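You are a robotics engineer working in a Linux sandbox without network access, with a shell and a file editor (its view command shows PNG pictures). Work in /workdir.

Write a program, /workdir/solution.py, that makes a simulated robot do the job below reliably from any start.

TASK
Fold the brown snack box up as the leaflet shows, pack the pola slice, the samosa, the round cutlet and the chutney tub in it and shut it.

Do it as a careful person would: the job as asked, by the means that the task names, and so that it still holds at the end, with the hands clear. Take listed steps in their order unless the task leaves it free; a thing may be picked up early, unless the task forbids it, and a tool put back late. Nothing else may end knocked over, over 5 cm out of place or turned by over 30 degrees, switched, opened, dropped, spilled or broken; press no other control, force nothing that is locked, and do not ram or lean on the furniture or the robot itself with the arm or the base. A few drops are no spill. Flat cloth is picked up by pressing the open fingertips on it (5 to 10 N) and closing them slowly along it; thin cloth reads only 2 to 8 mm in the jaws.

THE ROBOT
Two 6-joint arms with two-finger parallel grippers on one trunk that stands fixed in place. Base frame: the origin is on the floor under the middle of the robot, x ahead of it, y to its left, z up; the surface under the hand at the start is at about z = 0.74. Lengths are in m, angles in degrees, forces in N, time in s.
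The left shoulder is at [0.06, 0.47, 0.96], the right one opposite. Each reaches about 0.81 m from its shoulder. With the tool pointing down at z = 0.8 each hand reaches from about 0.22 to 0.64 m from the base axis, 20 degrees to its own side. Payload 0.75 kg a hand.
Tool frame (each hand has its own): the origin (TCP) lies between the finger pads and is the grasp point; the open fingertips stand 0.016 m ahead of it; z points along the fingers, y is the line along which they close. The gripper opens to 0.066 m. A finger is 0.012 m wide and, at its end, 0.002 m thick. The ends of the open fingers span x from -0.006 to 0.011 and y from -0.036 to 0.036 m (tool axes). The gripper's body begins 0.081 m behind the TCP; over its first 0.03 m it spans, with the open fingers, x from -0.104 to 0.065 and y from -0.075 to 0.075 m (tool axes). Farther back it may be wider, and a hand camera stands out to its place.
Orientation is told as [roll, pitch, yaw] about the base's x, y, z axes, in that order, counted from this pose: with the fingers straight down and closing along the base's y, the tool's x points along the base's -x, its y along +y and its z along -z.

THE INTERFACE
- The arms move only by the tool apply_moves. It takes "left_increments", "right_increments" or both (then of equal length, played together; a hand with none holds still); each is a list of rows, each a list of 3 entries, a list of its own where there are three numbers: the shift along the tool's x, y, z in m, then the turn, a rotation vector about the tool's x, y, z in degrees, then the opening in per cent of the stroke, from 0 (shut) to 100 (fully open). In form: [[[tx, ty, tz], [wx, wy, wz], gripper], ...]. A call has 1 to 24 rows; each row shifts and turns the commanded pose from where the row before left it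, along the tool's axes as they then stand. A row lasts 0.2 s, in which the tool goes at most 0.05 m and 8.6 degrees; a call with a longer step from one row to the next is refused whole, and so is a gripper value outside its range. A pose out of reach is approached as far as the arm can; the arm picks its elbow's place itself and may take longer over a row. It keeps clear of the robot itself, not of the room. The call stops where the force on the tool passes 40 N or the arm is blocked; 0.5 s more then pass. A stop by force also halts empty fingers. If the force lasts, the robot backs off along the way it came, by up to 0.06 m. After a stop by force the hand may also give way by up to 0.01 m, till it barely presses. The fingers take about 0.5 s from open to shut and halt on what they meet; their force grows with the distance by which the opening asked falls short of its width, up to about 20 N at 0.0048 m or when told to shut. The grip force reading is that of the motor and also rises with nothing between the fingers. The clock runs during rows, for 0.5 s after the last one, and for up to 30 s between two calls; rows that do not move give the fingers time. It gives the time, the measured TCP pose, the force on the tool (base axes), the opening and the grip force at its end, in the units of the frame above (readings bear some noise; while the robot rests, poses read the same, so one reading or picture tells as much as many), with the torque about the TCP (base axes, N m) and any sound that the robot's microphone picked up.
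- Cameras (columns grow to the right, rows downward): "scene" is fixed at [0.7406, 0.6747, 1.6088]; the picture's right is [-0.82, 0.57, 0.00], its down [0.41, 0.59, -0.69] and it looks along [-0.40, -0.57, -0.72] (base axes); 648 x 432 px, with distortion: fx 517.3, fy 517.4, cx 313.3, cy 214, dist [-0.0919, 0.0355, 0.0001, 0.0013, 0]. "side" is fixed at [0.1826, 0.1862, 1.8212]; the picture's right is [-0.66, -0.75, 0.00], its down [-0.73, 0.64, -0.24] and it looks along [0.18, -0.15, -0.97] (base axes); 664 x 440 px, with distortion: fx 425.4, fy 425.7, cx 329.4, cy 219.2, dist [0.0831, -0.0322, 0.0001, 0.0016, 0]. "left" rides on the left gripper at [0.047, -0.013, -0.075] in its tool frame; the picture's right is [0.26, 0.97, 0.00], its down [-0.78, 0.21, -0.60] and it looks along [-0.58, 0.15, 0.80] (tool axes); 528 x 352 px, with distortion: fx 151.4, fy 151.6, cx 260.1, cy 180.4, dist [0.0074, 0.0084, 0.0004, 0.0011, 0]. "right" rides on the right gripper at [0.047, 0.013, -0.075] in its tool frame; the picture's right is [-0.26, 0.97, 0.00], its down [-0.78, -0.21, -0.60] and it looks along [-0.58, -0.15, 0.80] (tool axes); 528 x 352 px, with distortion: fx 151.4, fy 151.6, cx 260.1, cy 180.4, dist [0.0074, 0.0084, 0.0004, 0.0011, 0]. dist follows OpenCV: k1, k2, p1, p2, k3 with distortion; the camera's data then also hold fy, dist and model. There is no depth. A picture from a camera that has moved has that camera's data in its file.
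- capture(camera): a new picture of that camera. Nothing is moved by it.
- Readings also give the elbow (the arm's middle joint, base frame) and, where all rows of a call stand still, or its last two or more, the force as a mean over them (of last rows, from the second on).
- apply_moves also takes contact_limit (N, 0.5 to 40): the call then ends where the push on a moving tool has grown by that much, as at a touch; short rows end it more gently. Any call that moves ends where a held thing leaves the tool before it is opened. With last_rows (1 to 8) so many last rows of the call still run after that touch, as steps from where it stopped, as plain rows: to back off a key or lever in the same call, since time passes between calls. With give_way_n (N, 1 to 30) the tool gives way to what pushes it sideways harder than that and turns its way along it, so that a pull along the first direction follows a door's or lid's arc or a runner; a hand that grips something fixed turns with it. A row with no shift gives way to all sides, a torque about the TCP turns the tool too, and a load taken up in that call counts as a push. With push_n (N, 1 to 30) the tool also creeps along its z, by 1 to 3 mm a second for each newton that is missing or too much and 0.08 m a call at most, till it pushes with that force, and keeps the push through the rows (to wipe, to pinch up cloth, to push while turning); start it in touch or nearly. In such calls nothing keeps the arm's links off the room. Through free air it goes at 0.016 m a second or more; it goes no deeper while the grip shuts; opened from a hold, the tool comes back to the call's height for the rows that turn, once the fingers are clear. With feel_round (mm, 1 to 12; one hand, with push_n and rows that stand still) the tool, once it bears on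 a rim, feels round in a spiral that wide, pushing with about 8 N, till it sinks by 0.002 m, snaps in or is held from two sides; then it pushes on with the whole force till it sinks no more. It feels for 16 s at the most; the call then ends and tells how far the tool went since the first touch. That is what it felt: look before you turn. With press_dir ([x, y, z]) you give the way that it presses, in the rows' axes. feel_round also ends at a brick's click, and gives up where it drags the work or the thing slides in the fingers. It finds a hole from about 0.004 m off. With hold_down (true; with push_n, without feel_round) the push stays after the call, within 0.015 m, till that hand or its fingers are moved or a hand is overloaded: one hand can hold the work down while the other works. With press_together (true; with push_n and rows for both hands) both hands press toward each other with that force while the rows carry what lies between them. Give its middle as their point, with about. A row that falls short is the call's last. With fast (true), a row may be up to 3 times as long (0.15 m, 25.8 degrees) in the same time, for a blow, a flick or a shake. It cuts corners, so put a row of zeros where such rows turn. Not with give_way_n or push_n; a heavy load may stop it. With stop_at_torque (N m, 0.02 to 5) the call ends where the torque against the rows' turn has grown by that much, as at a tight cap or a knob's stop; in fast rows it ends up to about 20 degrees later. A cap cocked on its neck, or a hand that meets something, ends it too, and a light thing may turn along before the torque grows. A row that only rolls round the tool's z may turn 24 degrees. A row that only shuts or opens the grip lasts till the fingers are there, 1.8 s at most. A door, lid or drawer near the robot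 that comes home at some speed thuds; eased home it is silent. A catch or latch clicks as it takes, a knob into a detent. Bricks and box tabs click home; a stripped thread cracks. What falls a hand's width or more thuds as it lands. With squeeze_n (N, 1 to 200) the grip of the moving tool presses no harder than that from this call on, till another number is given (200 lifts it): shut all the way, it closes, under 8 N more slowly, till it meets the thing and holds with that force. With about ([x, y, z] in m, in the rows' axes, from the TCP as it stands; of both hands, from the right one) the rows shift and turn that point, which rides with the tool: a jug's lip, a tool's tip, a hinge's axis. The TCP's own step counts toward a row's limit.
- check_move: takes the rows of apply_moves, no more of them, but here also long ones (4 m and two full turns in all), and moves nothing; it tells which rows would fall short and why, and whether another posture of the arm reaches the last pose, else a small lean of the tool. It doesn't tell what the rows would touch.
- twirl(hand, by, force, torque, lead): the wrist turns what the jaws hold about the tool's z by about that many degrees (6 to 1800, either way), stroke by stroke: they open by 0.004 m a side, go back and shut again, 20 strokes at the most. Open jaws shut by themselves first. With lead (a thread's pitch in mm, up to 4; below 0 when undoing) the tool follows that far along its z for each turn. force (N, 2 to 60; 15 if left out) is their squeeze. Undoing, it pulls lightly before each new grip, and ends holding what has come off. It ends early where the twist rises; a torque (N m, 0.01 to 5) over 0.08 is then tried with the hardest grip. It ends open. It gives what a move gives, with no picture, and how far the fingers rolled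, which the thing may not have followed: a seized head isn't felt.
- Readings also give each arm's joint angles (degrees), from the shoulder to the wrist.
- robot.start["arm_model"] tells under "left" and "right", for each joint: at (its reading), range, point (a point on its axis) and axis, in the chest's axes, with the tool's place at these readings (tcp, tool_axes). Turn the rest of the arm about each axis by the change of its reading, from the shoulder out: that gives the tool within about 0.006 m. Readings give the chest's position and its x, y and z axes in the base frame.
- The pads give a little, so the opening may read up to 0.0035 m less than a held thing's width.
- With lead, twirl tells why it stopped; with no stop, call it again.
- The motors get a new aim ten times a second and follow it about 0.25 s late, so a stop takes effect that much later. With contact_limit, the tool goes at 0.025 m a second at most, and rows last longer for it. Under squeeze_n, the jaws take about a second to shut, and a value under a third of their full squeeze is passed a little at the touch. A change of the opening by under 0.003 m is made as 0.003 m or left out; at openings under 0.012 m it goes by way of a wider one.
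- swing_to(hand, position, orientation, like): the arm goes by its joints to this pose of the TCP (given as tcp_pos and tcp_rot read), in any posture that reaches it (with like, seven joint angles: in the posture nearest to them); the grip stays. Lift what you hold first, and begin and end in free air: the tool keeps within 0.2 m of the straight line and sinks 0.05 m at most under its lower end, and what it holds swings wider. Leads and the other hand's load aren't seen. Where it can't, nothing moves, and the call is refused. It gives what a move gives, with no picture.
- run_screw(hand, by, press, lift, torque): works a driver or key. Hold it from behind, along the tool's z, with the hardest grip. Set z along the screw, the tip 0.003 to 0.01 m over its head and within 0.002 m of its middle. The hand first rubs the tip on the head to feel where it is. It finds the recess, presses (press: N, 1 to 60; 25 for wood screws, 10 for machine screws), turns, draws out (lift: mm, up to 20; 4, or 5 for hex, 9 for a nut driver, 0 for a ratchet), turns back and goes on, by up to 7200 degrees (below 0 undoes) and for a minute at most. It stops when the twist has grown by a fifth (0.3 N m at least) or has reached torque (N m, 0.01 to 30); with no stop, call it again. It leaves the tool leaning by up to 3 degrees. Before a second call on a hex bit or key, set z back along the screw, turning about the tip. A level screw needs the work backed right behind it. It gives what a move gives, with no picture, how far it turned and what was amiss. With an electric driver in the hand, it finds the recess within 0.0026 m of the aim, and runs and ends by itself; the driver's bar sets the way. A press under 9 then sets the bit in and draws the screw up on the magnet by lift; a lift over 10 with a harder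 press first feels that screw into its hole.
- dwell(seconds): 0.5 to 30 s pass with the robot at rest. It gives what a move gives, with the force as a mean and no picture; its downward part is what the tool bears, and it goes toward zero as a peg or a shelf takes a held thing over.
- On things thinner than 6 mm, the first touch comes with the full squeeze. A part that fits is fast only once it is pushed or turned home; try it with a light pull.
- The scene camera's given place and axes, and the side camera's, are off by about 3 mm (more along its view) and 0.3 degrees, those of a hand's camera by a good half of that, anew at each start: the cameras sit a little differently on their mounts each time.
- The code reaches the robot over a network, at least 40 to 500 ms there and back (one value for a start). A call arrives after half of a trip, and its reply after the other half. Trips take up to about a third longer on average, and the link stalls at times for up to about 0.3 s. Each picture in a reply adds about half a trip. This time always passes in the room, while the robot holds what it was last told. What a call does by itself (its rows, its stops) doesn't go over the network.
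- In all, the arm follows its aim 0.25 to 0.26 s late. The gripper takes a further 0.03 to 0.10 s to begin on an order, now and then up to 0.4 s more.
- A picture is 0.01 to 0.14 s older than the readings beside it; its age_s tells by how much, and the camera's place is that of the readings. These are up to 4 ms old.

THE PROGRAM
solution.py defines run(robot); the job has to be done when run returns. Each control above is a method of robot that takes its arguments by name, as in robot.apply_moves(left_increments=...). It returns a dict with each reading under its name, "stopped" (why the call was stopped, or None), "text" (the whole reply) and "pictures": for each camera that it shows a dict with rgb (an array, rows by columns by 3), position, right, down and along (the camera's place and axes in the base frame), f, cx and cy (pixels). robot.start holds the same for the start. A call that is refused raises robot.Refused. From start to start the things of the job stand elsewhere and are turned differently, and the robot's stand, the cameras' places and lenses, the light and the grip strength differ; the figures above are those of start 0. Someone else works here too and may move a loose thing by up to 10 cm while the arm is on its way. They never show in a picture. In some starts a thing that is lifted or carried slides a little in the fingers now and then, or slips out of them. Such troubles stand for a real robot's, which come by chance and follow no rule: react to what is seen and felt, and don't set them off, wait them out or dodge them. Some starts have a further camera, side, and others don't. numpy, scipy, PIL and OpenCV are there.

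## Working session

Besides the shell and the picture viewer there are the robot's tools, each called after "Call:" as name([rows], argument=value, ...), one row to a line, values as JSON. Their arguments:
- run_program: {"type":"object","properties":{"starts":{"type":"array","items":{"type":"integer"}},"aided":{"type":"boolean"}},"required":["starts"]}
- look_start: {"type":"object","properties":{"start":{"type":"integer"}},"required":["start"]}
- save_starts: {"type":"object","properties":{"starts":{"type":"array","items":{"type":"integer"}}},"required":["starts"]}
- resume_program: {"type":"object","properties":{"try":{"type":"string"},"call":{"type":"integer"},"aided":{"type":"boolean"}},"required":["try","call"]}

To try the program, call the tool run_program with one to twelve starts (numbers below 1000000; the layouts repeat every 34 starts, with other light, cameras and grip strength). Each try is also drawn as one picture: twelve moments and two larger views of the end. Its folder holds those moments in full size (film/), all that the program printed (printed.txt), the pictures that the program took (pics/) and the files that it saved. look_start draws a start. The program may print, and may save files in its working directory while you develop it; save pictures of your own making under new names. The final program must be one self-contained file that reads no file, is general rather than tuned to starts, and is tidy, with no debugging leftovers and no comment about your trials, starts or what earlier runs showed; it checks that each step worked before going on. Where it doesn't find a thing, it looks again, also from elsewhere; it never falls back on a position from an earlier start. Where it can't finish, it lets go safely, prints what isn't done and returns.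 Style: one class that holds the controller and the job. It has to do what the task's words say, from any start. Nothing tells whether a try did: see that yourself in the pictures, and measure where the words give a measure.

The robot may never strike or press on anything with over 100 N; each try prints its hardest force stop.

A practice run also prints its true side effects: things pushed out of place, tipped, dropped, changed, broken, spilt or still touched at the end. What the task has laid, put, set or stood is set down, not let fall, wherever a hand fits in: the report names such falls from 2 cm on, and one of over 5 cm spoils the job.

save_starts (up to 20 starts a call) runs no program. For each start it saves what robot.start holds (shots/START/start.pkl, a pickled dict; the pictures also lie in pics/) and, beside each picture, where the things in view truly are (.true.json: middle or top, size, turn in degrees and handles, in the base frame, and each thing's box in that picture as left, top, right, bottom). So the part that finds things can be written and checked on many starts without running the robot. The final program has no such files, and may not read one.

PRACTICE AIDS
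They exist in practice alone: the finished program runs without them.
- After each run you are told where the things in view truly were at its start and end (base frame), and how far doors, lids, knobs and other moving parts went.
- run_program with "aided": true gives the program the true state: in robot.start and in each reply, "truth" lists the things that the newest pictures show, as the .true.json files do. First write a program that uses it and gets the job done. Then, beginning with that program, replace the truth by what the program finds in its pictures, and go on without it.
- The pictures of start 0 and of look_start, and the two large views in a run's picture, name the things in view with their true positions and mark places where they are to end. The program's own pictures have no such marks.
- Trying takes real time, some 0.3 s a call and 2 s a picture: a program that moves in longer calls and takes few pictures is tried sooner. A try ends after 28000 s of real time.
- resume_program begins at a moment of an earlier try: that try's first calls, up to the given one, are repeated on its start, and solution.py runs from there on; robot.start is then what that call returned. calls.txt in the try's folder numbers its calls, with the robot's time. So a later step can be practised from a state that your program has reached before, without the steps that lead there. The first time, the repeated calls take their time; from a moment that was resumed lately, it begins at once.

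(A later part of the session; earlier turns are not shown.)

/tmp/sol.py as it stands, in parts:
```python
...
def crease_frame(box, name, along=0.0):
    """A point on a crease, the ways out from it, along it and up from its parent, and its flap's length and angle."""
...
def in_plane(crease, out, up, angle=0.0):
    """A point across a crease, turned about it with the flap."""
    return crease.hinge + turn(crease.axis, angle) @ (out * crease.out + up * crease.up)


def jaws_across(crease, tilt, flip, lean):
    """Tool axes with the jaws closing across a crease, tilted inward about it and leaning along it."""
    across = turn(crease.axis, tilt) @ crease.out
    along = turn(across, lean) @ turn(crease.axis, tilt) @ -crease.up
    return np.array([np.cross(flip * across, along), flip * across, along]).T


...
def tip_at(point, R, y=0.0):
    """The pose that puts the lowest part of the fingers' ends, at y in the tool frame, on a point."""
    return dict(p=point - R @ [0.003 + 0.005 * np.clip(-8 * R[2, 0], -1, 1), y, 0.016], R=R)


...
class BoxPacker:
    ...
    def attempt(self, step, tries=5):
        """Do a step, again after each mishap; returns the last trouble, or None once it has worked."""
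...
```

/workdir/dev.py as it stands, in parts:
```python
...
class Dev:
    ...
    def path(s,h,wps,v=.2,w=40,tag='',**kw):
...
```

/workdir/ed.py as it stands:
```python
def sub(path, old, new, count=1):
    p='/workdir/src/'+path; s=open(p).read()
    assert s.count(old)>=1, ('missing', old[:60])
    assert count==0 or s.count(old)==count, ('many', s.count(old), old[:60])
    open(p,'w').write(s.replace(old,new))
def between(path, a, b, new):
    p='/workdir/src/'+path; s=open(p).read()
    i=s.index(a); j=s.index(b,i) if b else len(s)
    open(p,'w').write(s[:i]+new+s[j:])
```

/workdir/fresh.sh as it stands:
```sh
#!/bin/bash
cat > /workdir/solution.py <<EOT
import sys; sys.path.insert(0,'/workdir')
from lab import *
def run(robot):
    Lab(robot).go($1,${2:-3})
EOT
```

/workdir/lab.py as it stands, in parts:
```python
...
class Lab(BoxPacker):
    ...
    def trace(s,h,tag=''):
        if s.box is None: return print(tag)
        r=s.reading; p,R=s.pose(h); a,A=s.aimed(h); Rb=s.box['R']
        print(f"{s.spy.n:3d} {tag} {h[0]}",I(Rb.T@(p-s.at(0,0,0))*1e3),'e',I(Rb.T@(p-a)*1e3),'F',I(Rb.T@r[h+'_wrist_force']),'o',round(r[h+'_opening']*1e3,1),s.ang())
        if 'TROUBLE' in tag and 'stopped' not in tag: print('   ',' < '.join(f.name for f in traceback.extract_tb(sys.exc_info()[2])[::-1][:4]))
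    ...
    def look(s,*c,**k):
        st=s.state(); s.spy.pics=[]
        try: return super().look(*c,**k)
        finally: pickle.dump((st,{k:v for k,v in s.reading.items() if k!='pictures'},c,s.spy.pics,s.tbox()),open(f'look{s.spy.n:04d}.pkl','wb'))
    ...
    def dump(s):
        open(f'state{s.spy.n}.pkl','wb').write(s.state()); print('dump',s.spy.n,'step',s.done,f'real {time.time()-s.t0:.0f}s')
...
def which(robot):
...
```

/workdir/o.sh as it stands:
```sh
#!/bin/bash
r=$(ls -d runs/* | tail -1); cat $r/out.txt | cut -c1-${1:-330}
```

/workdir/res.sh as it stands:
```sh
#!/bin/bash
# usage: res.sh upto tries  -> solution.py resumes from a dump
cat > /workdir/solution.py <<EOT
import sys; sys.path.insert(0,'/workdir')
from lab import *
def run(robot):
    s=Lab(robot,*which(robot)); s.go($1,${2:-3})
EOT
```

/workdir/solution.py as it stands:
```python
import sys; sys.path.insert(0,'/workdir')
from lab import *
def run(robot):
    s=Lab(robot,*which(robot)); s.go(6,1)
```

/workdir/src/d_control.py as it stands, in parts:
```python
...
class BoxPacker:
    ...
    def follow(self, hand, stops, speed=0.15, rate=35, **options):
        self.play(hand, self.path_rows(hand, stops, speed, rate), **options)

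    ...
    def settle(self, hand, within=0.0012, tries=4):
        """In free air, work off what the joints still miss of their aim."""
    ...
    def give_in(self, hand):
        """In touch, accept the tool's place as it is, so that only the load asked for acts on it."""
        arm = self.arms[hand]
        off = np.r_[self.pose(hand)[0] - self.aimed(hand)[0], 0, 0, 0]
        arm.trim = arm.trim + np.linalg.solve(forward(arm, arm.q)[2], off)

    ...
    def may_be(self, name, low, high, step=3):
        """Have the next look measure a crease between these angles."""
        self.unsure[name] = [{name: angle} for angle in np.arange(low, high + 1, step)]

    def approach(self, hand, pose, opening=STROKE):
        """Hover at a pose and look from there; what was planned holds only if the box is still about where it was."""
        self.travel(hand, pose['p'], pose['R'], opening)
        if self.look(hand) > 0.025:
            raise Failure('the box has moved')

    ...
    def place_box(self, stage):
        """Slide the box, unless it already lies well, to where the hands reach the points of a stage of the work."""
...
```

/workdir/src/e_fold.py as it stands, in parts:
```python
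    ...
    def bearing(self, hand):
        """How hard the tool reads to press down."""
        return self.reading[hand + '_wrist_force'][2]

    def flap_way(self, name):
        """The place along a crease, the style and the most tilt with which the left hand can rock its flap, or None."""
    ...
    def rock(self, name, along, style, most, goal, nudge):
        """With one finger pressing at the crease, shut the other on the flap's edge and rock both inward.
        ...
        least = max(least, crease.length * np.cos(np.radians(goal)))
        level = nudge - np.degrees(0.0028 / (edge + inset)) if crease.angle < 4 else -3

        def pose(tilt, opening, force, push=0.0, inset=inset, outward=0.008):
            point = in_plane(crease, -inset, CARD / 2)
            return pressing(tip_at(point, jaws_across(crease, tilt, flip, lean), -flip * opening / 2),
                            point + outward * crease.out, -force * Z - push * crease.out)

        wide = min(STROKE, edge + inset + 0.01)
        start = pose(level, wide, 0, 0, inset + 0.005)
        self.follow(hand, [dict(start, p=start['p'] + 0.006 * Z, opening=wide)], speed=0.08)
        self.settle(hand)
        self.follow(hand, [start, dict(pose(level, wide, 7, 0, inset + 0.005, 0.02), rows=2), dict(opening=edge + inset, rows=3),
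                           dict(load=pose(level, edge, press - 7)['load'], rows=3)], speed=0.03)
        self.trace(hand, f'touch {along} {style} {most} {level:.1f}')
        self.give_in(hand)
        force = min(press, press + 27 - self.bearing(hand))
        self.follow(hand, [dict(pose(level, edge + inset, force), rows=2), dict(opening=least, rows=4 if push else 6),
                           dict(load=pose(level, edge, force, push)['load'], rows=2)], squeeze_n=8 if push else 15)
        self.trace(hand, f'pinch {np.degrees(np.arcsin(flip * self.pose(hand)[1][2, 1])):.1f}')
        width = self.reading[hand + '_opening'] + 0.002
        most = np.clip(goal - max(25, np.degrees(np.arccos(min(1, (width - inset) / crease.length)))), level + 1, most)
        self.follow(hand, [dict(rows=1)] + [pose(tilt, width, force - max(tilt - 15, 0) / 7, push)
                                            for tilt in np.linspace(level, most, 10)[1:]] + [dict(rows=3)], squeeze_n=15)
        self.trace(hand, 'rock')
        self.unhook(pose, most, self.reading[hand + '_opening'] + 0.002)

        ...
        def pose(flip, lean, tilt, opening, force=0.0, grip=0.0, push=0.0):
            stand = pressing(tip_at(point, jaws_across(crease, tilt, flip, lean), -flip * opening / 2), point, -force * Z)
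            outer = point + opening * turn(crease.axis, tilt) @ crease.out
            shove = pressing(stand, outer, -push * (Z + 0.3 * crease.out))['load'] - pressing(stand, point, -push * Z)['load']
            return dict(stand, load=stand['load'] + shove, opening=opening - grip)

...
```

Call:
resume_program(try="runs/109_start17", call=335, aided=true)

```text
start 17: the program ran to its end; ended at 663 s after 43 calls; force stops 0; side effects: none; picture: runs/117_start17/film.png
truly, at the start (base frame, m): brown snack box middle [0.393, 0.122, 0.741], turned 32.0 degrees; pola slice middle [0.539, -0.193, 0.761], turned -101.0 degrees; brown snack box inside top [0.392, 0.124, 0.743], turned 32.0 degrees; samosa middle [0.458, -0.177, 0.759], turned -101.0 degrees; round cutlet middle [0.375, -0.16, 0.759], turned 79.0 degrees; chutney tub middle [0.294, -0.144, 0.761], turned -101.0 degrees; small white board middle [0.416, -0.169, 0.745], turned -101.0 degrees; brown snack box left front ear middle [0.358, -0.05, 0.741], turned to -0.0 degrees (shut 90.0, open 0.0); brown snack box left side middle [0.291, 0.058, 0.741], turned to 0.0 degrees (shut 90.0, open 0.0); brown snack box back wall middle [0.327, 0.229, 0.741], turned to -0.0 degrees (shut 90.0, open 0.0); brown snack box left back ear middle [0.225, 0.165, 0.741], turned to 0.0 degrees (shut 90.0, open 0.0); brown snack box inner wall middle [0.488, -0.031, 0.741], turned to 0.0 degrees (shut 90.0, open 0.0); brown snack box wall top middle [0.474, -0.008, 0.741], turned to -0.0 degrees (shut 90.0, open 0.0); brown snack box front wall middle [0.46, 0.015, 0.741], turned to -0.0 degrees (shut 90.0, open 0.0); brown snack box right side middle [0.496, 0.186, 0.741], turned to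 0.0 degrees (shut 90.0, open 0.0); brown snack box right back ear middle [0.429, 0.292, 0.741], turned to 0.0 degrees (shut 90.0, open 0.0)
truly, at the end (base frame, m): brown snack box middle [0.372, 0.094, 0.741], turned 0.0 degrees; pola slice middle [0.539, -0.193, 0.761], turned -101.0 degrees; brown snack box inside top [0.372, 0.095, 0.743], turned 0.0 degrees; samosa middle [0.458, -0.178, 0.759], turned -101.0 degrees; round cutlet middle [0.375, -0.161, 0.759], turned 79.0 degrees; chutney tub middle [0.294, -0.145, 0.761], turned -101.0 degrees; brown snack box wall top middle [0.372, -0.005, 0.79], turned to 79.3 degrees (shut 90.0, open 0.0); brown snack box inner wall middle [0.372, -0.001, 0.767], turned to 99.7 degrees (shut 90.0, open 0.0); brown snack box front wall middle [0.372, -0.008, 0.766], turned to 89.5 degrees (shut 90.0, open 0.0); brown snack box left back ear middle [0.303, 0.192, 0.766], turned to 89.5 degrees (shut 90.0, open 0.0); brown snack box back wall middle [0.373, 0.219, 0.742], turned to 0.1 degrees (shut 90.0, open 0.0); brown snack box left front ear middle [0.304, -0.005, 0.766], turned to 89.6 degrees (shut 90.0, open 0.0); brown snack box right back ear middle [0.443, 0.193, 0.766], turned to 87.6 degrees (shut 90.0, open 0.0); brown snack box right side middle [0.469, 0.093, 0.766], turned to 88.8 degrees (shut 90.0, open 0.0); brown snack box left side middle [0.275, 0.094, 0.766], turned to 88.8 degrees (shut 90.0, open 0.0); brown snack box lid middle [0.373, 0.34, 0.742], turned to -0.2 degrees (shut 90.0, open 0.0)
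truly, parts that move: brown snack box left front ear turns from 90 (shut) to 0 (open) degrees: -0 at the start, -0 to 91.9 on the way, 89.6 at the end; brown snack box left side turns from 90 (shut) to 0 (open) degrees: 0 at the start, 0 to 90.3 on the way, 88.8 at the end; brown snack box back wall turns from 90 (shut) to 0 (open) degrees: -0 at the start, -0 to 0.2 on the way, 0.1 at the end; brown snack box left back ear turns from 90 (shut) to 0 (open) degrees: 0 at the start, 0 to 89.5 on the way, 89.5 at the end; brown snack box inner wall turns from 90 (shut) to 0 (open) degrees: 0 at the start, 0 to 109.6 on the way, 99.7 at the end; brown snack box wall top turns from 90 (shut) to 0 (open) degrees: -0 at the start, -0 to 97.4 on the way, 79.3 at the end; brown snack box front wall turns from 90 (shut) to 0 (open) degrees: -0 at the start, -0 to 90.6 on the way, 89.5 at the end; brown snack box right side turns from 90 (shut) to 0 (open) degrees: 0 at the start, 0 to 90.3 on the way, 88.8 at the end
```

```bash
cd /workdir; ./o.sh 130 | tail -n +9 | head -60
```

```text
350 roll 54 r 1,-106,59 e -2,0,-4 F -3,-6,4 o 53.5 front=87 top=63 inner=23 nfe=90 ffe=91
351 roll 40 r 1,-102,55 e -2,-3,-6 F -3,-4,6 o 39.8 front=83 top=74 inner=31 fs=87
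352 roll 38 r 1,-100,52 e -2,-3,-7 F -4,-4,6 o 37.2 top=83 inner=32 ns=89 fs=89 ffe=89
353 roll 36 r 1,-98,52 e -2,-3,-5 F -4,-3,7 o 37.2 front=85 top=86 inner=35
354 roll 34 r 1,-95,53 e -2,-2,-2 F -5,-3,8 o 34.4 top=85 inner=40
355 roll 41 r 3,-99,56 e 0,-1,-4 F 3,4,-1 o 41.4 front=81 top=76 inner=27 ns=87 fs=88 nfe=89
356 roll 51 r 4,-94,57 e 1,-3,-4 F -3,-6,2 o 51.5 front=83 top=74 inner=26
357 roll 51 r 4,-93,53 e 1,-4,-6 F -3,-4,4 o 51.7 front=84 top=78 inner=32
358 roll 49 r 4,-91,51 e 1,-4,-5 F -4,-5,5 o 49.0 top=82 inner=35 ns=89 fs=89
359 roll 47 r 5,-90,47 e 2,-4,-4 F -5,-5,4 o 46.2 front=86 top=88 inner=38 ns=90 fs=90
360 roll 39 r 4,-86,41 e 1,0,-4 F 1,0,4 o 39.6 front=89 top=93 inner=36 nfe=91 ffe=91
361 roll 32 r 4,-88,39 e 1,-2,-1 F 0,-4,6 o 31.1 front=91 top=97 inner=42
   !! 362 apply_moves stopped in row 2 (right hand): the held thing left the tool; the commanded pose is now the measured one []
366 roll 27 r 5,-90,36 e 2,-2,1 F -4,-14,5 o 27.2 inner=50 nfe=90 ffe=90
   !! 367 apply_moves stopped in row 2 (right hand): the held thing left the tool; the commanded pose is now the measured one []
371 pinch r 4,-92,38 e 1,5,2 F 0,0,0 o 22.5 inner=59 T=372,94,0
372 pinch r 4,-93,38 e 1,4,3 F -2,-7,1 o 19.6 top=88 inner=72
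373 pinch r 4,-100,40 e 1,-3,4 F 2,1,5 o 8.5 top=70 inner=110 ns=88 fs=88
   ~~ 374 ['heard: click, click']
374 seat r 4,-98,39 e 1,-1,3 F -6,-11,5 o 9.5 top=80 inner=101
376 off r 1,-98,93 e -2,-1,-3 F -1,1,-2 o 65.5 front=90 inner=100
377 FIT 50 0.76 d -2,-1 -0.2 
dump 378 step 6 real 32s
```

```bash
cd /workdir; ./res.sh 13 2
```

```text
(no output)
```

Call:
resume_program(try="runs/117_start17", call=378, aided=true)

```text
start 17: the program ran to its end; ended at 770 s after 57 calls; force stops 2, the hardest at 48 N; side effects: snack box lid is still touched; picture: runs/118_start17/film.png
truly, at the start (base frame, m): brown snack box middle [0.393, 0.122, 0.741], turned 32.0 degrees; pola slice middle [0.539, -0.193, 0.761], turned -101.0 degrees; brown snack box inside top [0.392, 0.124, 0.743], turned 32.0 degrees; samosa middle [0.458, -0.177, 0.759], turned -101.0 degrees; round cutlet middle [0.375, -0.16, 0.759], turned 79.0 degrees; chutney tub middle [0.294, -0.144, 0.761], turned -101.0 degrees; small white board middle [0.416, -0.169, 0.745], turned -101.0 degrees; brown snack box left front ear middle [0.358, -0.05, 0.741], turned to -0.0 degrees (shut 90.0, open 0.0); brown snack box left side middle [0.291, 0.058, 0.741], turned to 0.0 degrees (shut 90.0, open 0.0); brown snack box back wall middle [0.327, 0.229, 0.741], turned to -0.0 degrees (shut 90.0, open 0.0); brown snack box left back ear middle [0.225, 0.165, 0.741], turned to 0.0 degrees (shut 90.0, open 0.0); brown snack box inner wall middle [0.488, -0.031, 0.741], turned to 0.0 degrees (shut 90.0, open 0.0); brown snack box wall top middle [0.474, -0.008, 0.741], turned to -0.0 degrees (shut 90.0, open 0.0); brown snack box front wall middle [0.46, 0.015, 0.741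], turned to -0.0 degrees (shut 90.0, open 0.0); brown snack box right side middle [0.496, 0.186, 0.741], turned to 0.0 degrees (shut 90.0, open 0.0); brown snack box right back ear middle [0.429, 0.292, 0.741], turned to 0.0 degrees (shut 90.0, open 0.0)
truly, at the end (base frame, m): brown snack box middle [0.409, 0.082, 0.742], turned -1.0 degrees; pola slice middle [0.539, -0.193, 0.761], turned -101.0 degrees; brown snack box inside top [0.409, 0.084, 0.743], turned -1.0 degrees; samosa middle [0.458, -0.178, 0.759], turned -101.0 degrees; round cutlet middle [0.375, -0.161, 0.759], turned 79.0 degrees; chutney tub middle [0.294, -0.145, 0.761], turned -101.0 degrees; brown snack box left lid wing middle [0.301, 0.333, 0.743], turned to 4.8 degrees (shut 90.0, open 0.0); brown snack box lid middle [0.412, 0.329, 0.741], turned to 0.1 degrees (shut 90.0, open 0.0); brown snack box left back ear middle [0.34, 0.182, 0.766], turned to 89.5 degrees (shut 90.0, open 0.0); brown snack box lid flap middle [0.413, 0.445, 0.742], turned to 0.2 degrees (shut 90.0, open 0.0); brown snack box back wall middle [0.41, 0.208, 0.742], turned to -0.1 degrees (shut 90.0, open 0.0); brown snack box right lid wing middle [0.523, 0.331, 0.742], turned to 0.4 degrees (shut 90.0, open 0.0); brown snack box right back ear middle [0.48, 0.181, 0.766], turned to 87.5 degrees (shut 90.0, open 0.0); brown snack box left side middle [0.312, 0.084, 0.766], turned to 88.8 degrees (shut 90.0, open 0.0); brown snack box right side middle [0.506, 0.081, 0.766], turned to 88.8 degrees (shut 90.0, open 0.0); green napkin middle [0.538, -0.414, 0.763], its own corners [[0.553, -0.417, 0.741], [0.571, -0.31, 0.741], [0.506, -0.345, 0.754], [0.521, -0.533, 0.741]], 23% lying open
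truly, parts that move: brown snack box left front ear turns from 90 (shut) to 0 (open) degrees: -0 at the start, -0 to 91.9 on the way, 89.6 at the end; brown snack box left side turns from 90 (shut) to 0 (open) degrees: 0 at the start, 0 to 90.3 on the way, 88.8 at the end; brown snack box back wall turns from 90 (shut) to 0 (open) degrees: -0 at the start, -0.2 to 0.2 on the way, -0.1 at the end; brown snack box left back ear turns from 90 (shut) to 0 (open) degrees: 0 at the start, 0 to 89.5 on the way, 89.5 at the end; brown snack box inner wall turns from 90 (shut) to 0 (open) degrees: 0 at the start, 0 to 109.6 on the way, 99.6 at the end; brown snack box wall top turns from 90 (shut) to 0 (open) degrees: -0 at the start, -0 to 97.4 on the way, 79.4 at the end; brown snack box front wall turns from 90 (shut) to 0 (open) degrees: -0 at the start, -0 to 90.6 on the way, 89.5 at the end; brown snack box right side turns from 90 (shut) to 0 (open) degrees: 0 at the start, 0 to 90.3 on the way, 88.8 at the end
```

```bash
cd /workdir; ./o.sh 130 | grep -vE " (curl|touch|anchor|pinch|rock|FIT) " | head -90
```

```text
== folding the lid's flaps
378 place lid 400,90 0.000 now 0.058 l -1,96,93 e -1,0,-1 F 3,-2,-2 o 40.0 
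383 grip near side 0 (-1, 0) l -98,0,37 e -1,3,-3 F 0,0,5 o 2.2 T=372,93,0
396 off l -114,246,84 e -1,-1,0 F 0,0,-2 o 65.8 
410 off l -114,247,85 e 0,0,1 F 0,0,-3 o 65.9 
   !! 418 apply_moves stopped in row 10 (left hand): the force on the tool passed its limit at 48 N (the reading []
418 TROUBLE the left arm was stopped l -115,247,18 e 0,0,0 F -2,0,6 o 44.2 T=409,83,-1
   !! 435 apply_moves stopped in row 10 (left hand): the force on the tool passed its limit at 42 N (the reading []
435 TROUBLE the left arm was stopped l -115,248,18 e 0,0,0 F -1,-1,4 o 43.4 T=409,82,-1
GAVE UP
```

```bash
cd /workdir; ./o.sh 200 | head -50; grep -E "^41[5-9] " runs/118_start17/calls.txt | cut -c1-400
```

```text
== folding the lid's flaps
378 place lid 400,90 0.000 now 0.058 l -1,96,93 e -1,0,-1 F 3,-2,-2 o 40.0 
382 FIT 88 0.73 d 0,0 -0.0 
383 grip near side 0 (-1, 0) l -98,0,37 e -1,3,-3 F 0,0,5 o 2.2 T=372,93,0
386 FIT 99 0.80 d 0,1 0.1 
389 FIT 130 0.78 d -1,0 0.4 
392 touch 0.0 (-1, 0) 42 -3.7 l -113,246,17 e -2,-1,0 F -6,4,36 o 44.7 T=403,84,0
393 pinch -4.5 l -108,247,18 e 3,0,1 F -3,2,6 o 31.4 T=407,82,-1
394 rock l -88,247,24 e 1,0,-2 F -10,1,15 o 25.2 T=411,82,-1
396 off l -114,246,84 e -1,-1,0 F 0,0,-2 o 65.8 
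397 FIT 102 0.81 d -1,0 0.1 nw=5/0!
400 FIT 139 0.82 d -2,0 -0.0 
406 touch 0.0 (-1, 0) 42 -3.0 l -111,247,18 e -1,0,0 F 0,0,24 o 44.9 T=410,82,-1
407 pinch -3.1 l -111,248,18 e -1,1,0 F -4,-5,18 o 44.7 
408 rock l -88,248,25 e 7,1,-6 F -6,-1,12 o 26.5 nw=5
410 off l -114,247,85 e 0,0,1 F 0,0,-3 o 65.9 
411 FIT 97 0.80 d -2,1 0.4 nw=0/5
414 FIT 139 0.83 d -2,0 0.3 
   !! 418 apply_moves stopped in row 10 (left hand): the force on the tool passed its limit at 48 N (the reading []
418 TROUBLE the left arm was stopped l -115,247,18 e 0,0,0 F -2,0,6 o 44.2 T=409,83,-1
426 FIT 350 0.83 d -2,0 0.3 nw=3/5
429 FIT 136 0.85 d -2,0 0.2 
   !! 435 apply_moves stopped in row 10 (left hand): the force on the tool passed its limit at 42 N (the reading []
435 TROUBLE the left arm was stopped l -115,248,18 e 0,0,0 F -1,-1,4 o 43.4 T=409,82,-1
GAVE UP
415 738.0 s apply_moves
416 738.8 s apply_moves
417 739.6 s apply_moves
418 743.0 s apply_moves
419 745.7 s apply_moves
```

```bash
cd /workdir; cat > /tmp/e.py <<'EOF'
from ed import *
between('e_fold.py', "        wide = min(STROKE, edge + inset + 0.01)", "        width = self.reading[hand + '_opening'] + 0.002\n", '''        start, wide = pose(level, edge + inset, 0), min(STROKE, edge + inset + 0.01)
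        self.follow(hand, [dict(start, p=start['p'] + 0.006 * Z, opening=wide)], speed=0.08)
        self.settle(hand)
        self.follow(hand, [start, dict(pose(level, edge + inset, 7, 0, 0.02), rows=2), dict(opening=edge + inset, rows=3)],
                    speed=0.03)
        self.trace(hand, f'touch {along} {style} {most} {level:.1f}')
        self.give_in(hand)
        force = 7
        for _ in range(2):
            force = min(press, force + min(11, 32 - self.bearing(hand)))
            self.follow(hand, [dict(load=pose(level, edge, force)['load'], rows=2)])
            self.trace(hand, f'press {force:.0f}')
        self.follow(hand, [dict(opening=least, rows=4 if push else 6), dict(load=pose(level, edge, force, push)['load'], rows=2)],
                    squeeze_n=8 if push else 15)
        self.trace(hand, f'pinch {np.degrees(np.arcsin(flip * self.pose(hand)[1][2, 1])):.1f}')
''')
sub('e_fold.py', "def pose(tilt, opening, force, push=0.0, inset=inset, outward=0.008):\n            point = in_plane(crease, -inset, CARD / 2)", "def pose(tilt, opening, force, push=0.0, outward=0.008):\n            point = in_plane(crease, -inset, CARD / 2)")
sub('e_fold.py', '''        self.follow(hand, [dict(rows=1)] + [pose(tilt, width, force - max(tilt - 15, 0) / 7, push)
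                                            for tilt in np.linspace(level, most, 10)[1:]] + [dict(rows=3)], squeeze_n=15)
''', '''        stops = [dict(rows=1)] + [pose(tilt, width, force - max(tilt - 15, 0) / 7, push)
                                            for tilt in np.linspace(level, most, 10)[1:]] + [dict(rows=3)]
        for part in np.array_split(stops, getattr(self, 'SPLIT', 1)):
            self.follow(hand, part, squeeze_n=getattr(self, 'SQ', 15))
            self.trace(hand, 'rocking')
''')
EOF
python3 /tmp/e.py; cat > solution.py <<'EOF'
import sys; sys.path.insert(0,'/workdir')
from lab import *
def one(s,name,goal=160):
    way=s.flap_way(name); crease=crease_frame(s.box,name,way[0])
    out=max(crease.length*np.cos(np.radians(crease.angle))-0.029,-0.012)
    s.approach('left',tip_at(in_plane(crease,out,0.066),jaws_across(crease,0,*way[1])))
    a=s.box[name]; s.may_be(name,max(a-6,0),a+75); s.rock(name,*way,goal,0); s.look('left')
def run(robot):
    s=Lab(robot,*which(robot)); s.place_box('lid'); s.dump(); s.SPLIT=6
    for n in ('near wing','far wing','tuck'): s.attempt(lambda: one(s,n),1)
EOF
```

```text
(no output)
```

Call:
resume_program(try="runs/117_start17", call=378, aided=true)

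```text
start 17: the program ran to its end; ended at 777 s after 70 calls; force stops 0; side effects: none; picture: runs/119_start17/film.png
truly, at the start (base frame, m): brown snack box middle [0.393, 0.122, 0.741], turned 32.0 degrees; pola slice middle [0.539, -0.193, 0.761], turned -101.0 degrees; brown snack box inside top [0.392, 0.124, 0.743], turned 32.0 degrees; samosa middle [0.458, -0.177, 0.759], turned -101.0 degrees; round cutlet middle [0.375, -0.16, 0.759], turned 79.0 degrees; chutney tub middle [0.294, -0.144, 0.761], turned -101.0 degrees; small white board middle [0.416, -0.169, 0.745], turned -101.0 degrees; brown snack box left front ear middle [0.358, -0.05, 0.741], turned to -0.0 degrees (shut 90.0, open 0.0); brown snack box left side middle [0.291, 0.058, 0.741], turned to 0.0 degrees (shut 90.0, open 0.0); brown snack box back wall middle [0.327, 0.229, 0.741], turned to -0.0 degrees (shut 90.0, open 0.0); brown snack box left back ear middle [0.225, 0.165, 0.741], turned to 0.0 degrees (shut 90.0, open 0.0); brown snack box inner wall middle [0.488, -0.031, 0.741], turned to 0.0 degrees (shut 90.0, open 0.0); brown snack box wall top middle [0.474, -0.008, 0.741], turned to -0.0 degrees (shut 90.0, open 0.0); brown snack box front wall middle [0.46, 0.015, 0.741], turned to -0.0 degrees (shut 90.0, open 0.0); brown snack box right side middle [0.496, 0.186, 0.741], turned to 0.0 degrees (shut 90.0, open 0.0); brown snack box right back ear middle [0.429, 0.292, 0.741], turned to 0.0 degrees (shut 90.0, open 0.0)
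truly, at the end (base frame, m): brown snack box middle [0.403, 0.077, 0.741], turned 0.0 degrees; pola slice middle [0.539, -0.193, 0.761], turned -101.0 degrees; brown snack box inside top [0.403, 0.079, 0.743], turned 0.0 degrees; samosa middle [0.458, -0.178, 0.759], turned -101.0 degrees; round cutlet middle [0.375, -0.161, 0.759], turned 79.0 degrees; chutney tub middle [0.294, -0.145, 0.761], turned -101.0 degrees; brown snack box lid flap middle [0.406, 0.438, 0.748], turned to 18.8 degrees (shut 90.0, open 0.0); brown snack box lid middle [0.405, 0.323, 0.741], turned to 0.0 degrees (shut 90.0, open 0.0); brown snack box right lid wing middle [0.515, 0.326, 0.745], turned to 9.6 degrees (shut 90.0, open 0.0); brown snack box left lid wing middle [0.295, 0.328, 0.747], turned to 18.2 degrees (shut 90.0, open 0.0); brown snack box back wall middle [0.404, 0.203, 0.741], turned to -0.0 degrees (shut 90.0, open 0.0); brown snack box right back ear middle [0.474, 0.176, 0.766], turned to 87.5 degrees (shut 90.0, open 0.0); brown snack box left back ear middle [0.333, 0.176, 0.766], turned to 89.4 degrees (shut 90.0, open 0.0); green napkin middle [0.538, -0.414, 0.763], its own corners [[0.553, -0.417, 0.741], [0.571, -0.31, 0.741], [0.506, -0.345, 0.754], [0.521, -0.533, 0.741]], 23% lying open; brown snack box right side middle [0.5, 0.076, 0.766], turned to 88.7 degrees (shut 90.0, open 0.0); brown snack box left side middle [0.306, 0.078, 0.766], turned to 88.7 degrees (shut 90.0, open 0.0)
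truly, parts that move: brown snack box left front ear turns from 90 (shut) to 0 (open) degrees: -0 at the start, -0 to 89.6 on the way, 89.6 at the end; brown snack box left side turns from 90 (shut) to 0 (open) degrees: 0 at the start, 0 to 88.8 on the way, 88.7 at the end; brown snack box back wall turns from 90 (shut) to 0 (open) degrees: -0 at the start, -0.1 to 0.1 on the way, -0 at the end; brown snack box left back ear turns from 90 (shut) to 0 (open) degrees: 0 at the start, 0 to 89.5 on the way, 89.4 at the end; brown snack box inner wall turns from 90 (shut) to 0 (open) degrees: 0 at the start, 0 to 99.7 on the way, 99.7 at the end; brown snack box wall top turns from 90 (shut) to 0 (open) degrees: -0 at the start, -0 to 79.3 on the way, 79.3 at the end; brown snack box front wall turns from 90 (shut) to 0 (open) degrees: -0 at the start, -0 to 89.5 on the way, 89.5 at the end; brown snack box right side turns from 90 (shut) to 0 (open) degrees: 0 at the start, 0 to 88.8 on the way, 88.7 at the end
```

```bash
cd /workdir; ./o.sh 130 | tail -n +5| head -60
```

```text
dump 386 step 6 real 13s
389 FIT 129 0.79 d -1,0 0.1 
395 touch 0.0 (-1, 0) 42 -3.7 l -113,246,18 e -3,-1,0 F -8,3,25 o 45.4 T=403,85,0
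396 press 14 l -114,246,18 e -3,-1,0 F -4,3,28 o 44.8 
397 press 18 l -114,246,18 e -3,-1,0 F -3,4,34 o 44.0 
398 pinch -3.4 l -114,246,18 e -4,-1,0 F -11,1,26 o 42.7 T=402,86,0
399 rocking l -111,247,19 e -1,0,-1 F -10,1,18 o 40.7 nw=5 T=402,85,0
400 rocking l -108,246,22 e -1,-1,-1 F -10,1,20 o 40.3 nw=15
401 rocking l -104,247,25 e -1,0,-1 F -10,1,19 o 37.2 nw=25 T=403,85,0
402 rocking l -98,247,27 e 0,0,-1 F -10,1,18 o 37.1 nw=33 T=404,84,0
403 rocking l -93,247,28 e 1,0,-1 F -9,1,15 o 36.7 nw=43
404 rocking l -93,247,28 e 1,0,-1 F -10,-1,16 o 36.7 
404 rock l -93,247,28 e 1,0,-1 F -10,-1,16 o 36.7 
406 off l -116,246,84 e -3,-1,-1 F -1,1,-2 o 65.7 nw=18 T=405,84,-1
407 FIT 86 0.77 d -1,1 0.8 nw=23/18
410 FIT 92 0.74 d -1,0 0.5 
413 touch 0.0 (1, 10) 37 -3.7 l 113,249,17 e 3,0,-1 F -3,1,8 o 43.4 T=405,85,-1
414 press 18 l 114,249,17 e 4,0,-1 F -5,2,19 o 43.1 T=406,85,-1
415 press 27 l 115,249,16 e 4,0,-1 F -5,2,27 o 43.1 
416 pinch -3.5 l 115,249,16 e 5,-1,-1 F 6,0,30 o 41.0 
417 rocking l 110,248,18 e 1,-1,-1 F 12,0,20 o 40.5 fw=4 T=403,84,-1
418 rocking l 106,248,21 e 0,-1,-2 F 11,-1,21 o 40.2 fw=14 T=403,84,0
419 rocking l 103,248,24 e 0,-1,-1 F 12,-1,19 o 37.9 fw=23 T=402,83,0
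420 rocking l 99,247,26 e 0,-2,-2 F 8,-1,21 o 37.0 fw=31 T=403,83,0
421 rocking l 91,247,23 e -5,-2,-6 F 5,1,13 o 26.0 fw=10 T=402,84,-1
422 rocking l 91,247,23 e -5,-2,-6 F 5,0,14 o 25.9 
422 rock l 91,247,23 e -5,-2,-6 F 5,0,14 o 25.9 
424 off l 117,249,83 e 4,-1,-1 F 0,0,-3 o 65.8 T=400,84,-1
425 BADFIT 80 0.87 d -1,-1 -0.0 fw=18/10!
428 FIT 66 0.85 d -1,-1 0.3 
434 touch 0.0 (1, 0) 42 -3.6 l 3,365,18 e 0,2,0 F -5,3,14 o 44.2 
435 press 18 l 3,365,17 e 0,2,0 F -3,1,23 o 44.0 
436 press 27 l 3,365,17 e 0,2,0 F -3,1,28 o 44.0 
437 pinch -3.5 l 4,366,17 e 1,4,0 F -5,14,31 o 41.3 T=400,87,-1
438 rocking l 4,356,19 e 1,-5,0 F 2,6,14 o 38.1 tuck=5 T=402,77,-1
439 rocking l 4,352,22 e 1,-5,-1 F -1,7,24 o 37.7 tuck=15 T=403,77,0
440 rocking l 4,348,25 e 1,-5,-1 F -1,8,25 o 37.4 tuck=24
441 rocking l 4,344,27 e 1,-5,-1 F -1,9,26 o 37.1 tuck=34
442 rocking l 4,340,28 e 1,-5,-1 F 1,8,23 o 37.0 tuck=44
443 rocking l 4,339,28 e 1,-5,-1 F 0,9,24 o 37.0 
443 rock l 4,339,28 e 1,-5,-1 F 0,9,24 o 37.0 
445 off l 3,367,85 e 0,2,1 F 0,0,-2 o 65.5 tuck=19
448 FIT 320 0.86 d -1,-1 -0.3 tuck=24/19!
```

```bash
cd /workdir; cat > /tmp/e.py <<'EOF'
from ed import *
between('e_fold.py', "        stops = [dict(rows=1)] + [pose(tilt, width", "        self.trace(hand, 'rock')", '''        self.follow(hand, [dict(rows=1)] + [pose(tilt, width, force - max(tilt - 15, 0) / 7, push)
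                                            for tilt in np.linspace(level, most, 10)[1:]] + [dict(rows=3)], squeeze_n=15)
''')
EOF
python3 /tmp/e.py; ./res.sh 13 2
```

```text
(no output)
```

Call:
resume_program(try="runs/119_start17", call=386, aided=true)

```text
start 17: the program ran to its end; ended at 1378 s after 433 calls; force stops 0; side effects: none; picture: runs/120_start17/film.png
truly, at the start (base frame, m): brown snack box middle [0.393, 0.122, 0.741], turned 32.0 degrees; pola slice middle [0.539, -0.193, 0.761], turned -101.0 degrees; brown snack box inside top [0.392, 0.124, 0.743], turned 32.0 degrees; samosa middle [0.458, -0.177, 0.759], turned -101.0 degrees; round cutlet middle [0.375, -0.16, 0.759], turned 79.0 degrees; chutney tub middle [0.294, -0.144, 0.761], turned -101.0 degrees; small white board middle [0.416, -0.169, 0.745], turned -101.0 degrees; brown snack box left front ear middle [0.358, -0.05, 0.741], turned to -0.0 degrees (shut 90.0, open 0.0); brown snack box left side middle [0.291, 0.058, 0.741], turned to 0.0 degrees (shut 90.0, open 0.0); brown snack box back wall middle [0.327, 0.229, 0.741], turned to -0.0 degrees (shut 90.0, open 0.0); brown snack box left back ear middle [0.225, 0.165, 0.741], turned to 0.0 degrees (shut 90.0, open 0.0); brown snack box inner wall middle [0.488, -0.031, 0.741], turned to 0.0 degrees (shut 90.0, open 0.0); brown snack box wall top middle [0.474, -0.008, 0.741], turned to -0.0 degrees (shut 90.0, open 0.0); brown snack box front wall middle [0.46, 0.015, 0.741], turned to -0.0 degrees (shut 90.0, open 0.0); brown snack box right side middle [0.496, 0.186, 0.741], turned to 0.0 degrees (shut 90.0, open 0.0); brown snack box right back ear middle [0.429, 0.292, 0.741], turned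 to 0.0 degrees (shut 90.0, open 0.0)
truly, at the end (base frame, m): brown snack box middle [0.382, 0.054, 0.741], turned -1.0 degrees; pola slice middle [0.429, 0.104, 0.754], turned -135.0 degrees; brown snack box inside top [0.382, 0.055, 0.743], turned -1.0 degrees; samosa middle [0.347, 0.09, 0.752], turned -117.0 degrees; round cutlet middle [0.422, 0.01, 0.752], turned -72.0 degrees; green napkin middle [0.538, -0.414, 0.763], its own corners [[0.553, -0.417, 0.741], [0.571, -0.31, 0.741], [0.506, -0.345, 0.754], [0.521, -0.533, 0.741]], 23% lying open; small white board middle [0.417, -0.169, 0.745], turned -101.0 degrees
truly, parts that move: brown snack box left front ear turns from 90 (shut) to 0 (open) degrees: -0 at the start, -0 to 89.6 on the way, 89.6 at the end; brown snack box left side turns from 90 (shut) to 0 (open) degrees: 0 at the start, 0 to 89.6 on the way, 89.6 at the end; brown snack box back wall turns from 90 (shut) to 0 (open) degrees: -0 at the start, -0.1 to 90.5 on the way, 87.5 at the end; brown snack box left back ear turns from 90 (shut) to 0 (open) degrees: 0 at the start, 0 to 90.5 on the way, 89.6 at the end; brown snack box inner wall turns from 90 (shut) to 0 (open) degrees: 0 at the start, 0 to 99.7 on the way, 99.3 at the end; brown snack box wall top turns from 90 (shut) to 0 (open) degrees: -0 at the start, -0 to 79.7 on the way, 79.7 at the end; brown snack box front wall turns from 90 (shut) to 0 (open) degrees: -0 at the start, -0 to 89.5 on the way, 89.5 at the end; brown snack box right side turns from 90 (shut) to 0 (open) degrees: 0 at the start, 0 to 89.6 on the way, 89.6 at the end
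```

```bash
cd /workdir; ./o.sh 150 | grep -vE " (curl|touch|press [0-9]|pinch|FIT) " | head -90
```

```text
== folding the lid's flaps
395 press 18 l -114,248,18 e -3,1,0 F 1,-2,27 o 43.0 
396 press 23 l -114,248,18 e -4,1,0 F 1,-3,29 o 42.8 
398 rock l -95,248,28 e -3,1,0 F -12,1,24 o 37.0 nw=45 T=400,84,-1
400 off l -115,248,84 e -2,1,-1 F -1,0,-2 o 65.9 nw=18 T=402,84,-1
408 press 18 l -111,247,17 e -1,0,-1 F 1,1,28 o 39.3 
409 press 22 l -111,247,17 e -1,0,-1 F -1,0,29 o 39.3 
411 rock l -95,247,28 e -1,0,-1 F -4,1,20 o 33.7 nw=65 T=401,84,-1
413 off l -115,246,84 e 0,-1,-1 F -1,1,-2 o 65.9 nw=31
424 anchor 28 (-1, 0) 33 24 l -99,248,17 e -2,1,-1 F 0,1,18 o 65.9 
431 dwell l -68,247,20 e -5,0,-1 F -9,1,18 o 12.3 
434 off l -90,248,86 e 0,1,1 F 0,0,-2 o 65.9 nw=63 T=415,81,-2
442 anchor 43 (-1, 0) 33 20 l -82,248,21 e -1,1,0 F 0,2,22 o 65.5 
449 dwell l -51,248,21 e -3,1,-1 F -12,1,22 o 14.8 
452 off l -75,247,84 e 0,0,0 F -1,1,-2 o 65.9 nw=93 T=418,81,-2
459 press 18 l 113,248,16 e 2,-1,-1 F -6,2,20 o 43.4 
460 press 27 l 113,248,16 e 2,-1,-2 F -2,0,31 o 43.4 
462 rock l 88,247,23 e -8,-2,-6 F 1,1,20 o 26.5 fw=3 T=418,80,-2
464 off l 115,248,82 e 2,-1,-2 F 0,0,-2 o 65.9 
465 BADFIT 89 0.87 d 0,-2 0.6 fw=12/3!
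471 press 18 l 111,249,17 e 1,0,-1 F -5,1,20 o 44.0 
472 press 27 l 111,249,16 e 1,0,-2 F -3,0,26 o 44.0 
474 rock l 88,248,23 e -9,-1,-6 F 5,-1,16 o 24.9 fw=5 T=420,79,-1
476 off l 114,249,82 e 1,0,-2 F 0,-1,-2 o 65.9 T=420,78,-1
477 BADFIT 93 0.89 d -1,-1 0.1 fw=13/5!
486 press 18 l 112,249,17 e 0,0,-1 F 1,1,19 o 42.3 
487 press 22 l 112,249,17 e 0,0,-1 F 0,1,25 o 42.3 
489 rock l 98,248,28 e 0,-1,-1 F 4,0,9 o 34.4 fw=47
491 off l 117,249,83 e 1,-1,-1 F 0,1,-2 o 65.7 fw=20
502 press 18 l 113,248,17 e 2,-1,-1 F -2,2,16 o 39.8 
503 press 22 l 113,248,17 e 2,-1,-1 F 0,2,20 o 39.9 
505 rock l 96,248,27 e 1,-1,0 F 2,-1,11 o 32.8 fw=63 T=423,77,0
507 off l 119,248,86 e 3,-1,1 F -1,-1,-2 o 65.7 fw=30
508 BADFIT 78 0.76 d 0,0 0.5 fw=14/30!
516 press 18 l 112,249,17 e 1,0,-1 F -1,-1,17 o 40.7 
517 press 22 l 112,249,17 e 1,0,-1 F 2,-1,22 o 40.9 
519 rock l 86,249,17 e -8,0,-9 F 0,-1,6 o 2.9 fw=119 T=426,78,0
521 off l 116,249,83 e 1,0,-1 F 0,0,-2 o 65.9 fw=62 T=424,77,1
530 anchor 43 (1, 10) 33 24 l 82,249,21 e 1,0,-1 F -5,3,17 o 65.9 
537 dwell l 48,249,20 e 0,0,-2 F 8,-2,26 o 13.2 fw=164
540 off l 76,250,84 e 1,1,0 F -1,0,-2 o 65.9 fw=95 T=422,77,1
550 press 18 l 4,364,17 e 1,2,0 F -3,1,20 o 44.4 
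551 press 27 l 4,365,17 e 1,2,0 F -2,1,28 o 44.2 
553 rock l 4,344,29 e 1,-1,-1 F 0,11,23 o 36.8 tuck=46 T=431,74,2
555 off l 5,366,85 e 2,1,1 F 0,-1,-3 o 65.8 tuck=19 T=431,73,2
568 press 18 l 3,361,17 e 0,-2,-1 F 2,2,23 o 41.7 
569 press 22 l 3,361,17 e 0,-2,-1 F 3,1,26 o 41.7 
571 rock l 4,346,28 e 1,-1,-2 F -2,3,18 o 33.5 tuck=66 T=431,74,2
573 off l 4,367,85 e 1,0,1 F 0,0,-2 o 65.9 tuck=32 T=430,73,2
584 anchor 27 (1, 0) 33 24 l 5,350,18 e 2,0,0 F -2,2,18 o 65.8 
591 dwell l 5,324,26 e 2,0,0 F -1,2,21 o 35.4 
594 off l 3,342,85 e 0,0,0 F -1,0,-3 o 65.8 tuck=56 fbe=87 T=430,73,3
dump 597 step 7 real 256s
== raising the back wall
602 hold r -1,-15,17 e -1,1,-1 F 0,0,19 o 39.5 
606 grip (-1, 0) l -96,239,33 e -1,2,-4 F 3,-2,0 o 2.2 nw=88 T=429,73,3
608 raised l -93,65,150 e 2,5,1 F -2,7,1 o 2.2 back=87 lid=4 fbe=89 nw=89 T=429,74,3
610 off l -98,168,173 e -3,3,-2 F -1,0,-3 o 50.3 back=31 lid=-1 fbe=88 nw=88
dump 613 step 8 real 288s
== packing the pola slice
613 place packing 380,65 0.013 now 0.048 l -93,169,174 e -2,1,-1 F -1,0,-3 o 50.3 
617 grip near side 0 (-1, 0) l -100,-1,36 e -4,2,-3 F 0,-3,4 o 2.2 T=426,73,3
627 seen pola slice namespace(score=0.9209498167037964, p=array([ 0.536, -0.2  ,  0.75 ]), yaw=80, inside=np.False_) r 153,-271,109 e -1,-1,-1 F -6,-4
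635 again (array([-0.001,  0.   ,  0.   ]), -2, 0.9571384787559509) r 154,-276,67 e 0,0,0 F 3,1,-2 o 65.5 
642 grip r 157,-275,28 e 4,0,1 F 1,-1,1 o 35.6 
655 set r 32,36,25 e 1,2,6 F -3,-5,0 o 35.6 
660 seen pola slice namespace(score=0.752041757106781, p=array([0.4095, 0.0992, 0.743 ]), yaw=48, inside=np.True_) r 11,5,92 e -2,1,-2 F -5,-7,0 o 65.
dump 660 step 9 real 348s
== packing the samosa
666 seen samosa namespace(score=0.7859858870506287, p=array([ 0.448, -0.174,  0.75 ]), yaw=104, inside=np.False_) r 65,-241,108 e -1,-1,-2 F -4,-3,2 o
671 again (array([0.003, 0.   , 0.   ]), 4, 0.7740955948829651) r 67,-248,71 e 0,1,1 F 0,0,-2 o 65.9 
676 grip r 71,-249,29 e 1,-1,-1 F 0,0,4 o 46.5 
688 set r -42,28,24 e 1,0,3 F -4,-6,2 o 46.1 
693 seen samosa namespace(score=0.8792269825935364, p=array([0.3359, 0.0978, 0.743 ]), yaw=96, inside=np.True_) r -50,11,97 e 1,-1,-1 F -3,-8,0 o 65.9
dump 693 step 10 real 384s
== packing the round cutlet
699 seen round cutlet namespace(score=0.8412420749664307, p=array([ 0.372, -0.16 ,  0.75 ]), yaw=0, inside=np.False_) r -3,-225,109 e 1,-2,-1 F -3,-4,
706 again (array([0.   , 0.001, 0.   ]), 0, 0.8919380903244019) r -6,-220,70 e -1,0,1 F -1,0,-2 o 65.9 
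712 grip r -7,-220,27 e -2,-1,-2 F 1,0,2 o 49.1 
720 set r 39,-46,19 e -1,-1,-1 F -3,-4,3 o 49.1 
724 seen round cutlet namespace(score=0.8922869563102722, p=array([0.4161, 0.0189, 0.743 ]), yaw=0, inside=np.True_) r 30,-60,96 e 0,-2,-2 F 2,2,-1 o 
dump 724 step 11 real 414s
== packing the chutney tub
730 seen chutney tub namespace(score=0.8454810976982117, p=array([ 0.334, -0.142,  0.75 ]), yaw=0, inside=np.False_) r -92,-205,108 e 0,-1,-2 F 0,-1,1
737 again None r -48,-202,70 e -2,1,0 F 2,0,2 o 65.9 
737 TROUBLE the chutney tub has moved l -75,539,260 e -5,2,0 F -1,0,0 o 65.9 
    carry < pack < attempt
750 seen chutney tub namespace(score=0.8640838265419006, p=array([ 0.358, -0.144,  0.75 ]), yaw=0, inside=np.False_) r -25,-205,109 e -1,1,-1 F -3,-2,
757 again (array([0.   , 0.001, 0.   ]), 0, 0.8828322887420654) r -20,-206,70 e -1,0,0 F -3,-4,1 o 65.9 
760 grip r -21,-205,28 e -1,-1,-2 F 0,-1,2 o 43.3 
```

```bash
cd /workdir; ./o.sh 150 | sed -n '/^760 grip/,$p' | head -50
```

```text
760 grip r -21,-205,28 e -1,-1,-2 F 0,-1,2 o 43.3 
763 FIT 100 0.88 d -2,-3 0.3 
767 set r -39,-41,20 e -1,-3,-1 F -3,-4,4 o 43.3 
771 seen chutney tub namespace(score=0.8381063938140869, p=array([0.3362, 0.0196, 0.743 ]), yaw=0, inside=np.True_) r -37,-38,100 e 1,-1,0 F 3,6,-2 o 
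dump 771 step 12 real 456s
== shutting the lid
773 FIT 109 0.67 d -3,-2 -0.0 
777 stop r 1,-111,18 e 1,2,0 F 0,0,13 o 60.1 back=30 T=382,65,0
781 risen l -1,72,151 e -1,4,-3 F -3,4,1 o 60.1 back=90 lid=28
784 pushed l -1,23,103 e -1,3,-2 F -3,3,2 o 60.1 lid=65 fbe=90 T=382,61,0
787 FIT 148 0.94 d -1,-4 -0.1 lid=67/66
791 astride r -3,-73,125 e 0,1,-1 F 4,7,0 o 46.1 back=90 lid=70 tuck=57
801 stop l -1,117,15 e -1,-1,0 F -3,5,16 o 60.2 back=86 lid=72 tuck=61 T=383,56,0
802 tuck r -3,-74,110 e 0,1,-1 F 4,1,0 o 34.9 back=86 lid=77 tuck=111 T=382,56,0
803 down 165 r -3,-77,99 e 0,1,-1 F 1,-2,3 o 34.6 lid=80
804 down 168 r -2,-79,91 e 1,1,0 F -2,-7,1 o 34.6 lid=82 tuck=106
805 down 171 r -3,-79,83 e 0,2,0 F -1,-4,2 o 32.8 back=86 lid=84 tuck=111
806 press (172, -25, 1) r -6,-87,77 e -3,4,0 F -2,-2,2 o 54.0 tuck=90 T=382,54,-1
807 press (174, -10, 2) r -3,-89,79 e 0,1,-1 F -2,-4,2 o 54.0 lid=87
808 press (178, 0, 3) r -4,-89,71 e -1,0,-1 F -3,-5,2 o 53.9 lid=91 tuck=88
809 press (181, 0, 4) r -5,-90,61 e -2,-1,-3 F -3,-3,5 o 53.8 back=88 lid=94 tuck=86
817 FIT 306 0.80 d -1,-2 0.6 back=87/88
dump 817 step 13 real 534s
DONE
```

View /workdir/runs/120_start17/film.png

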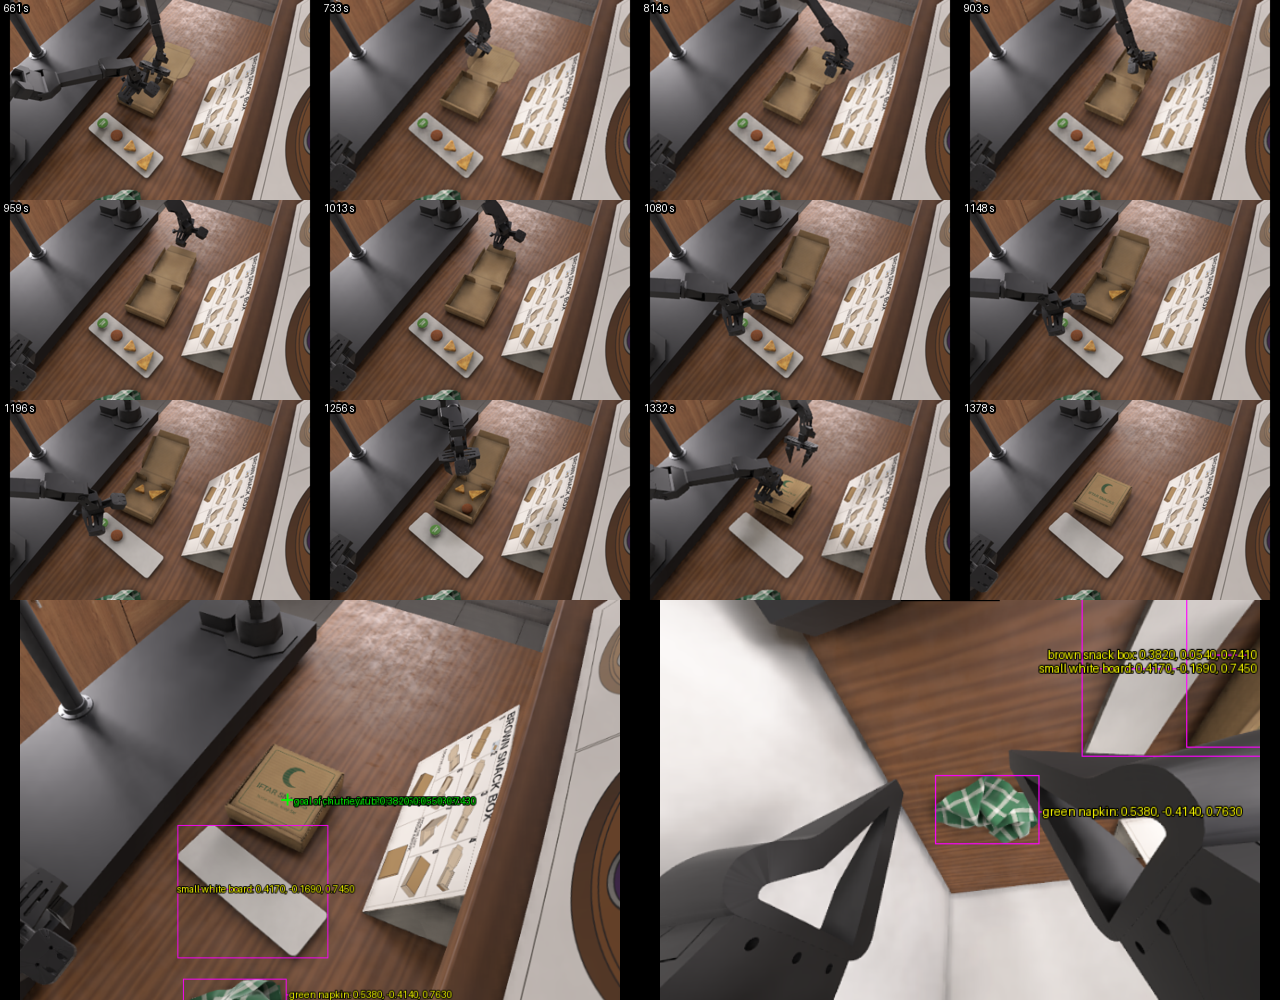

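```bash
cd /workdir; ./fresh.sh 13 3
```

```text
(no output)
```

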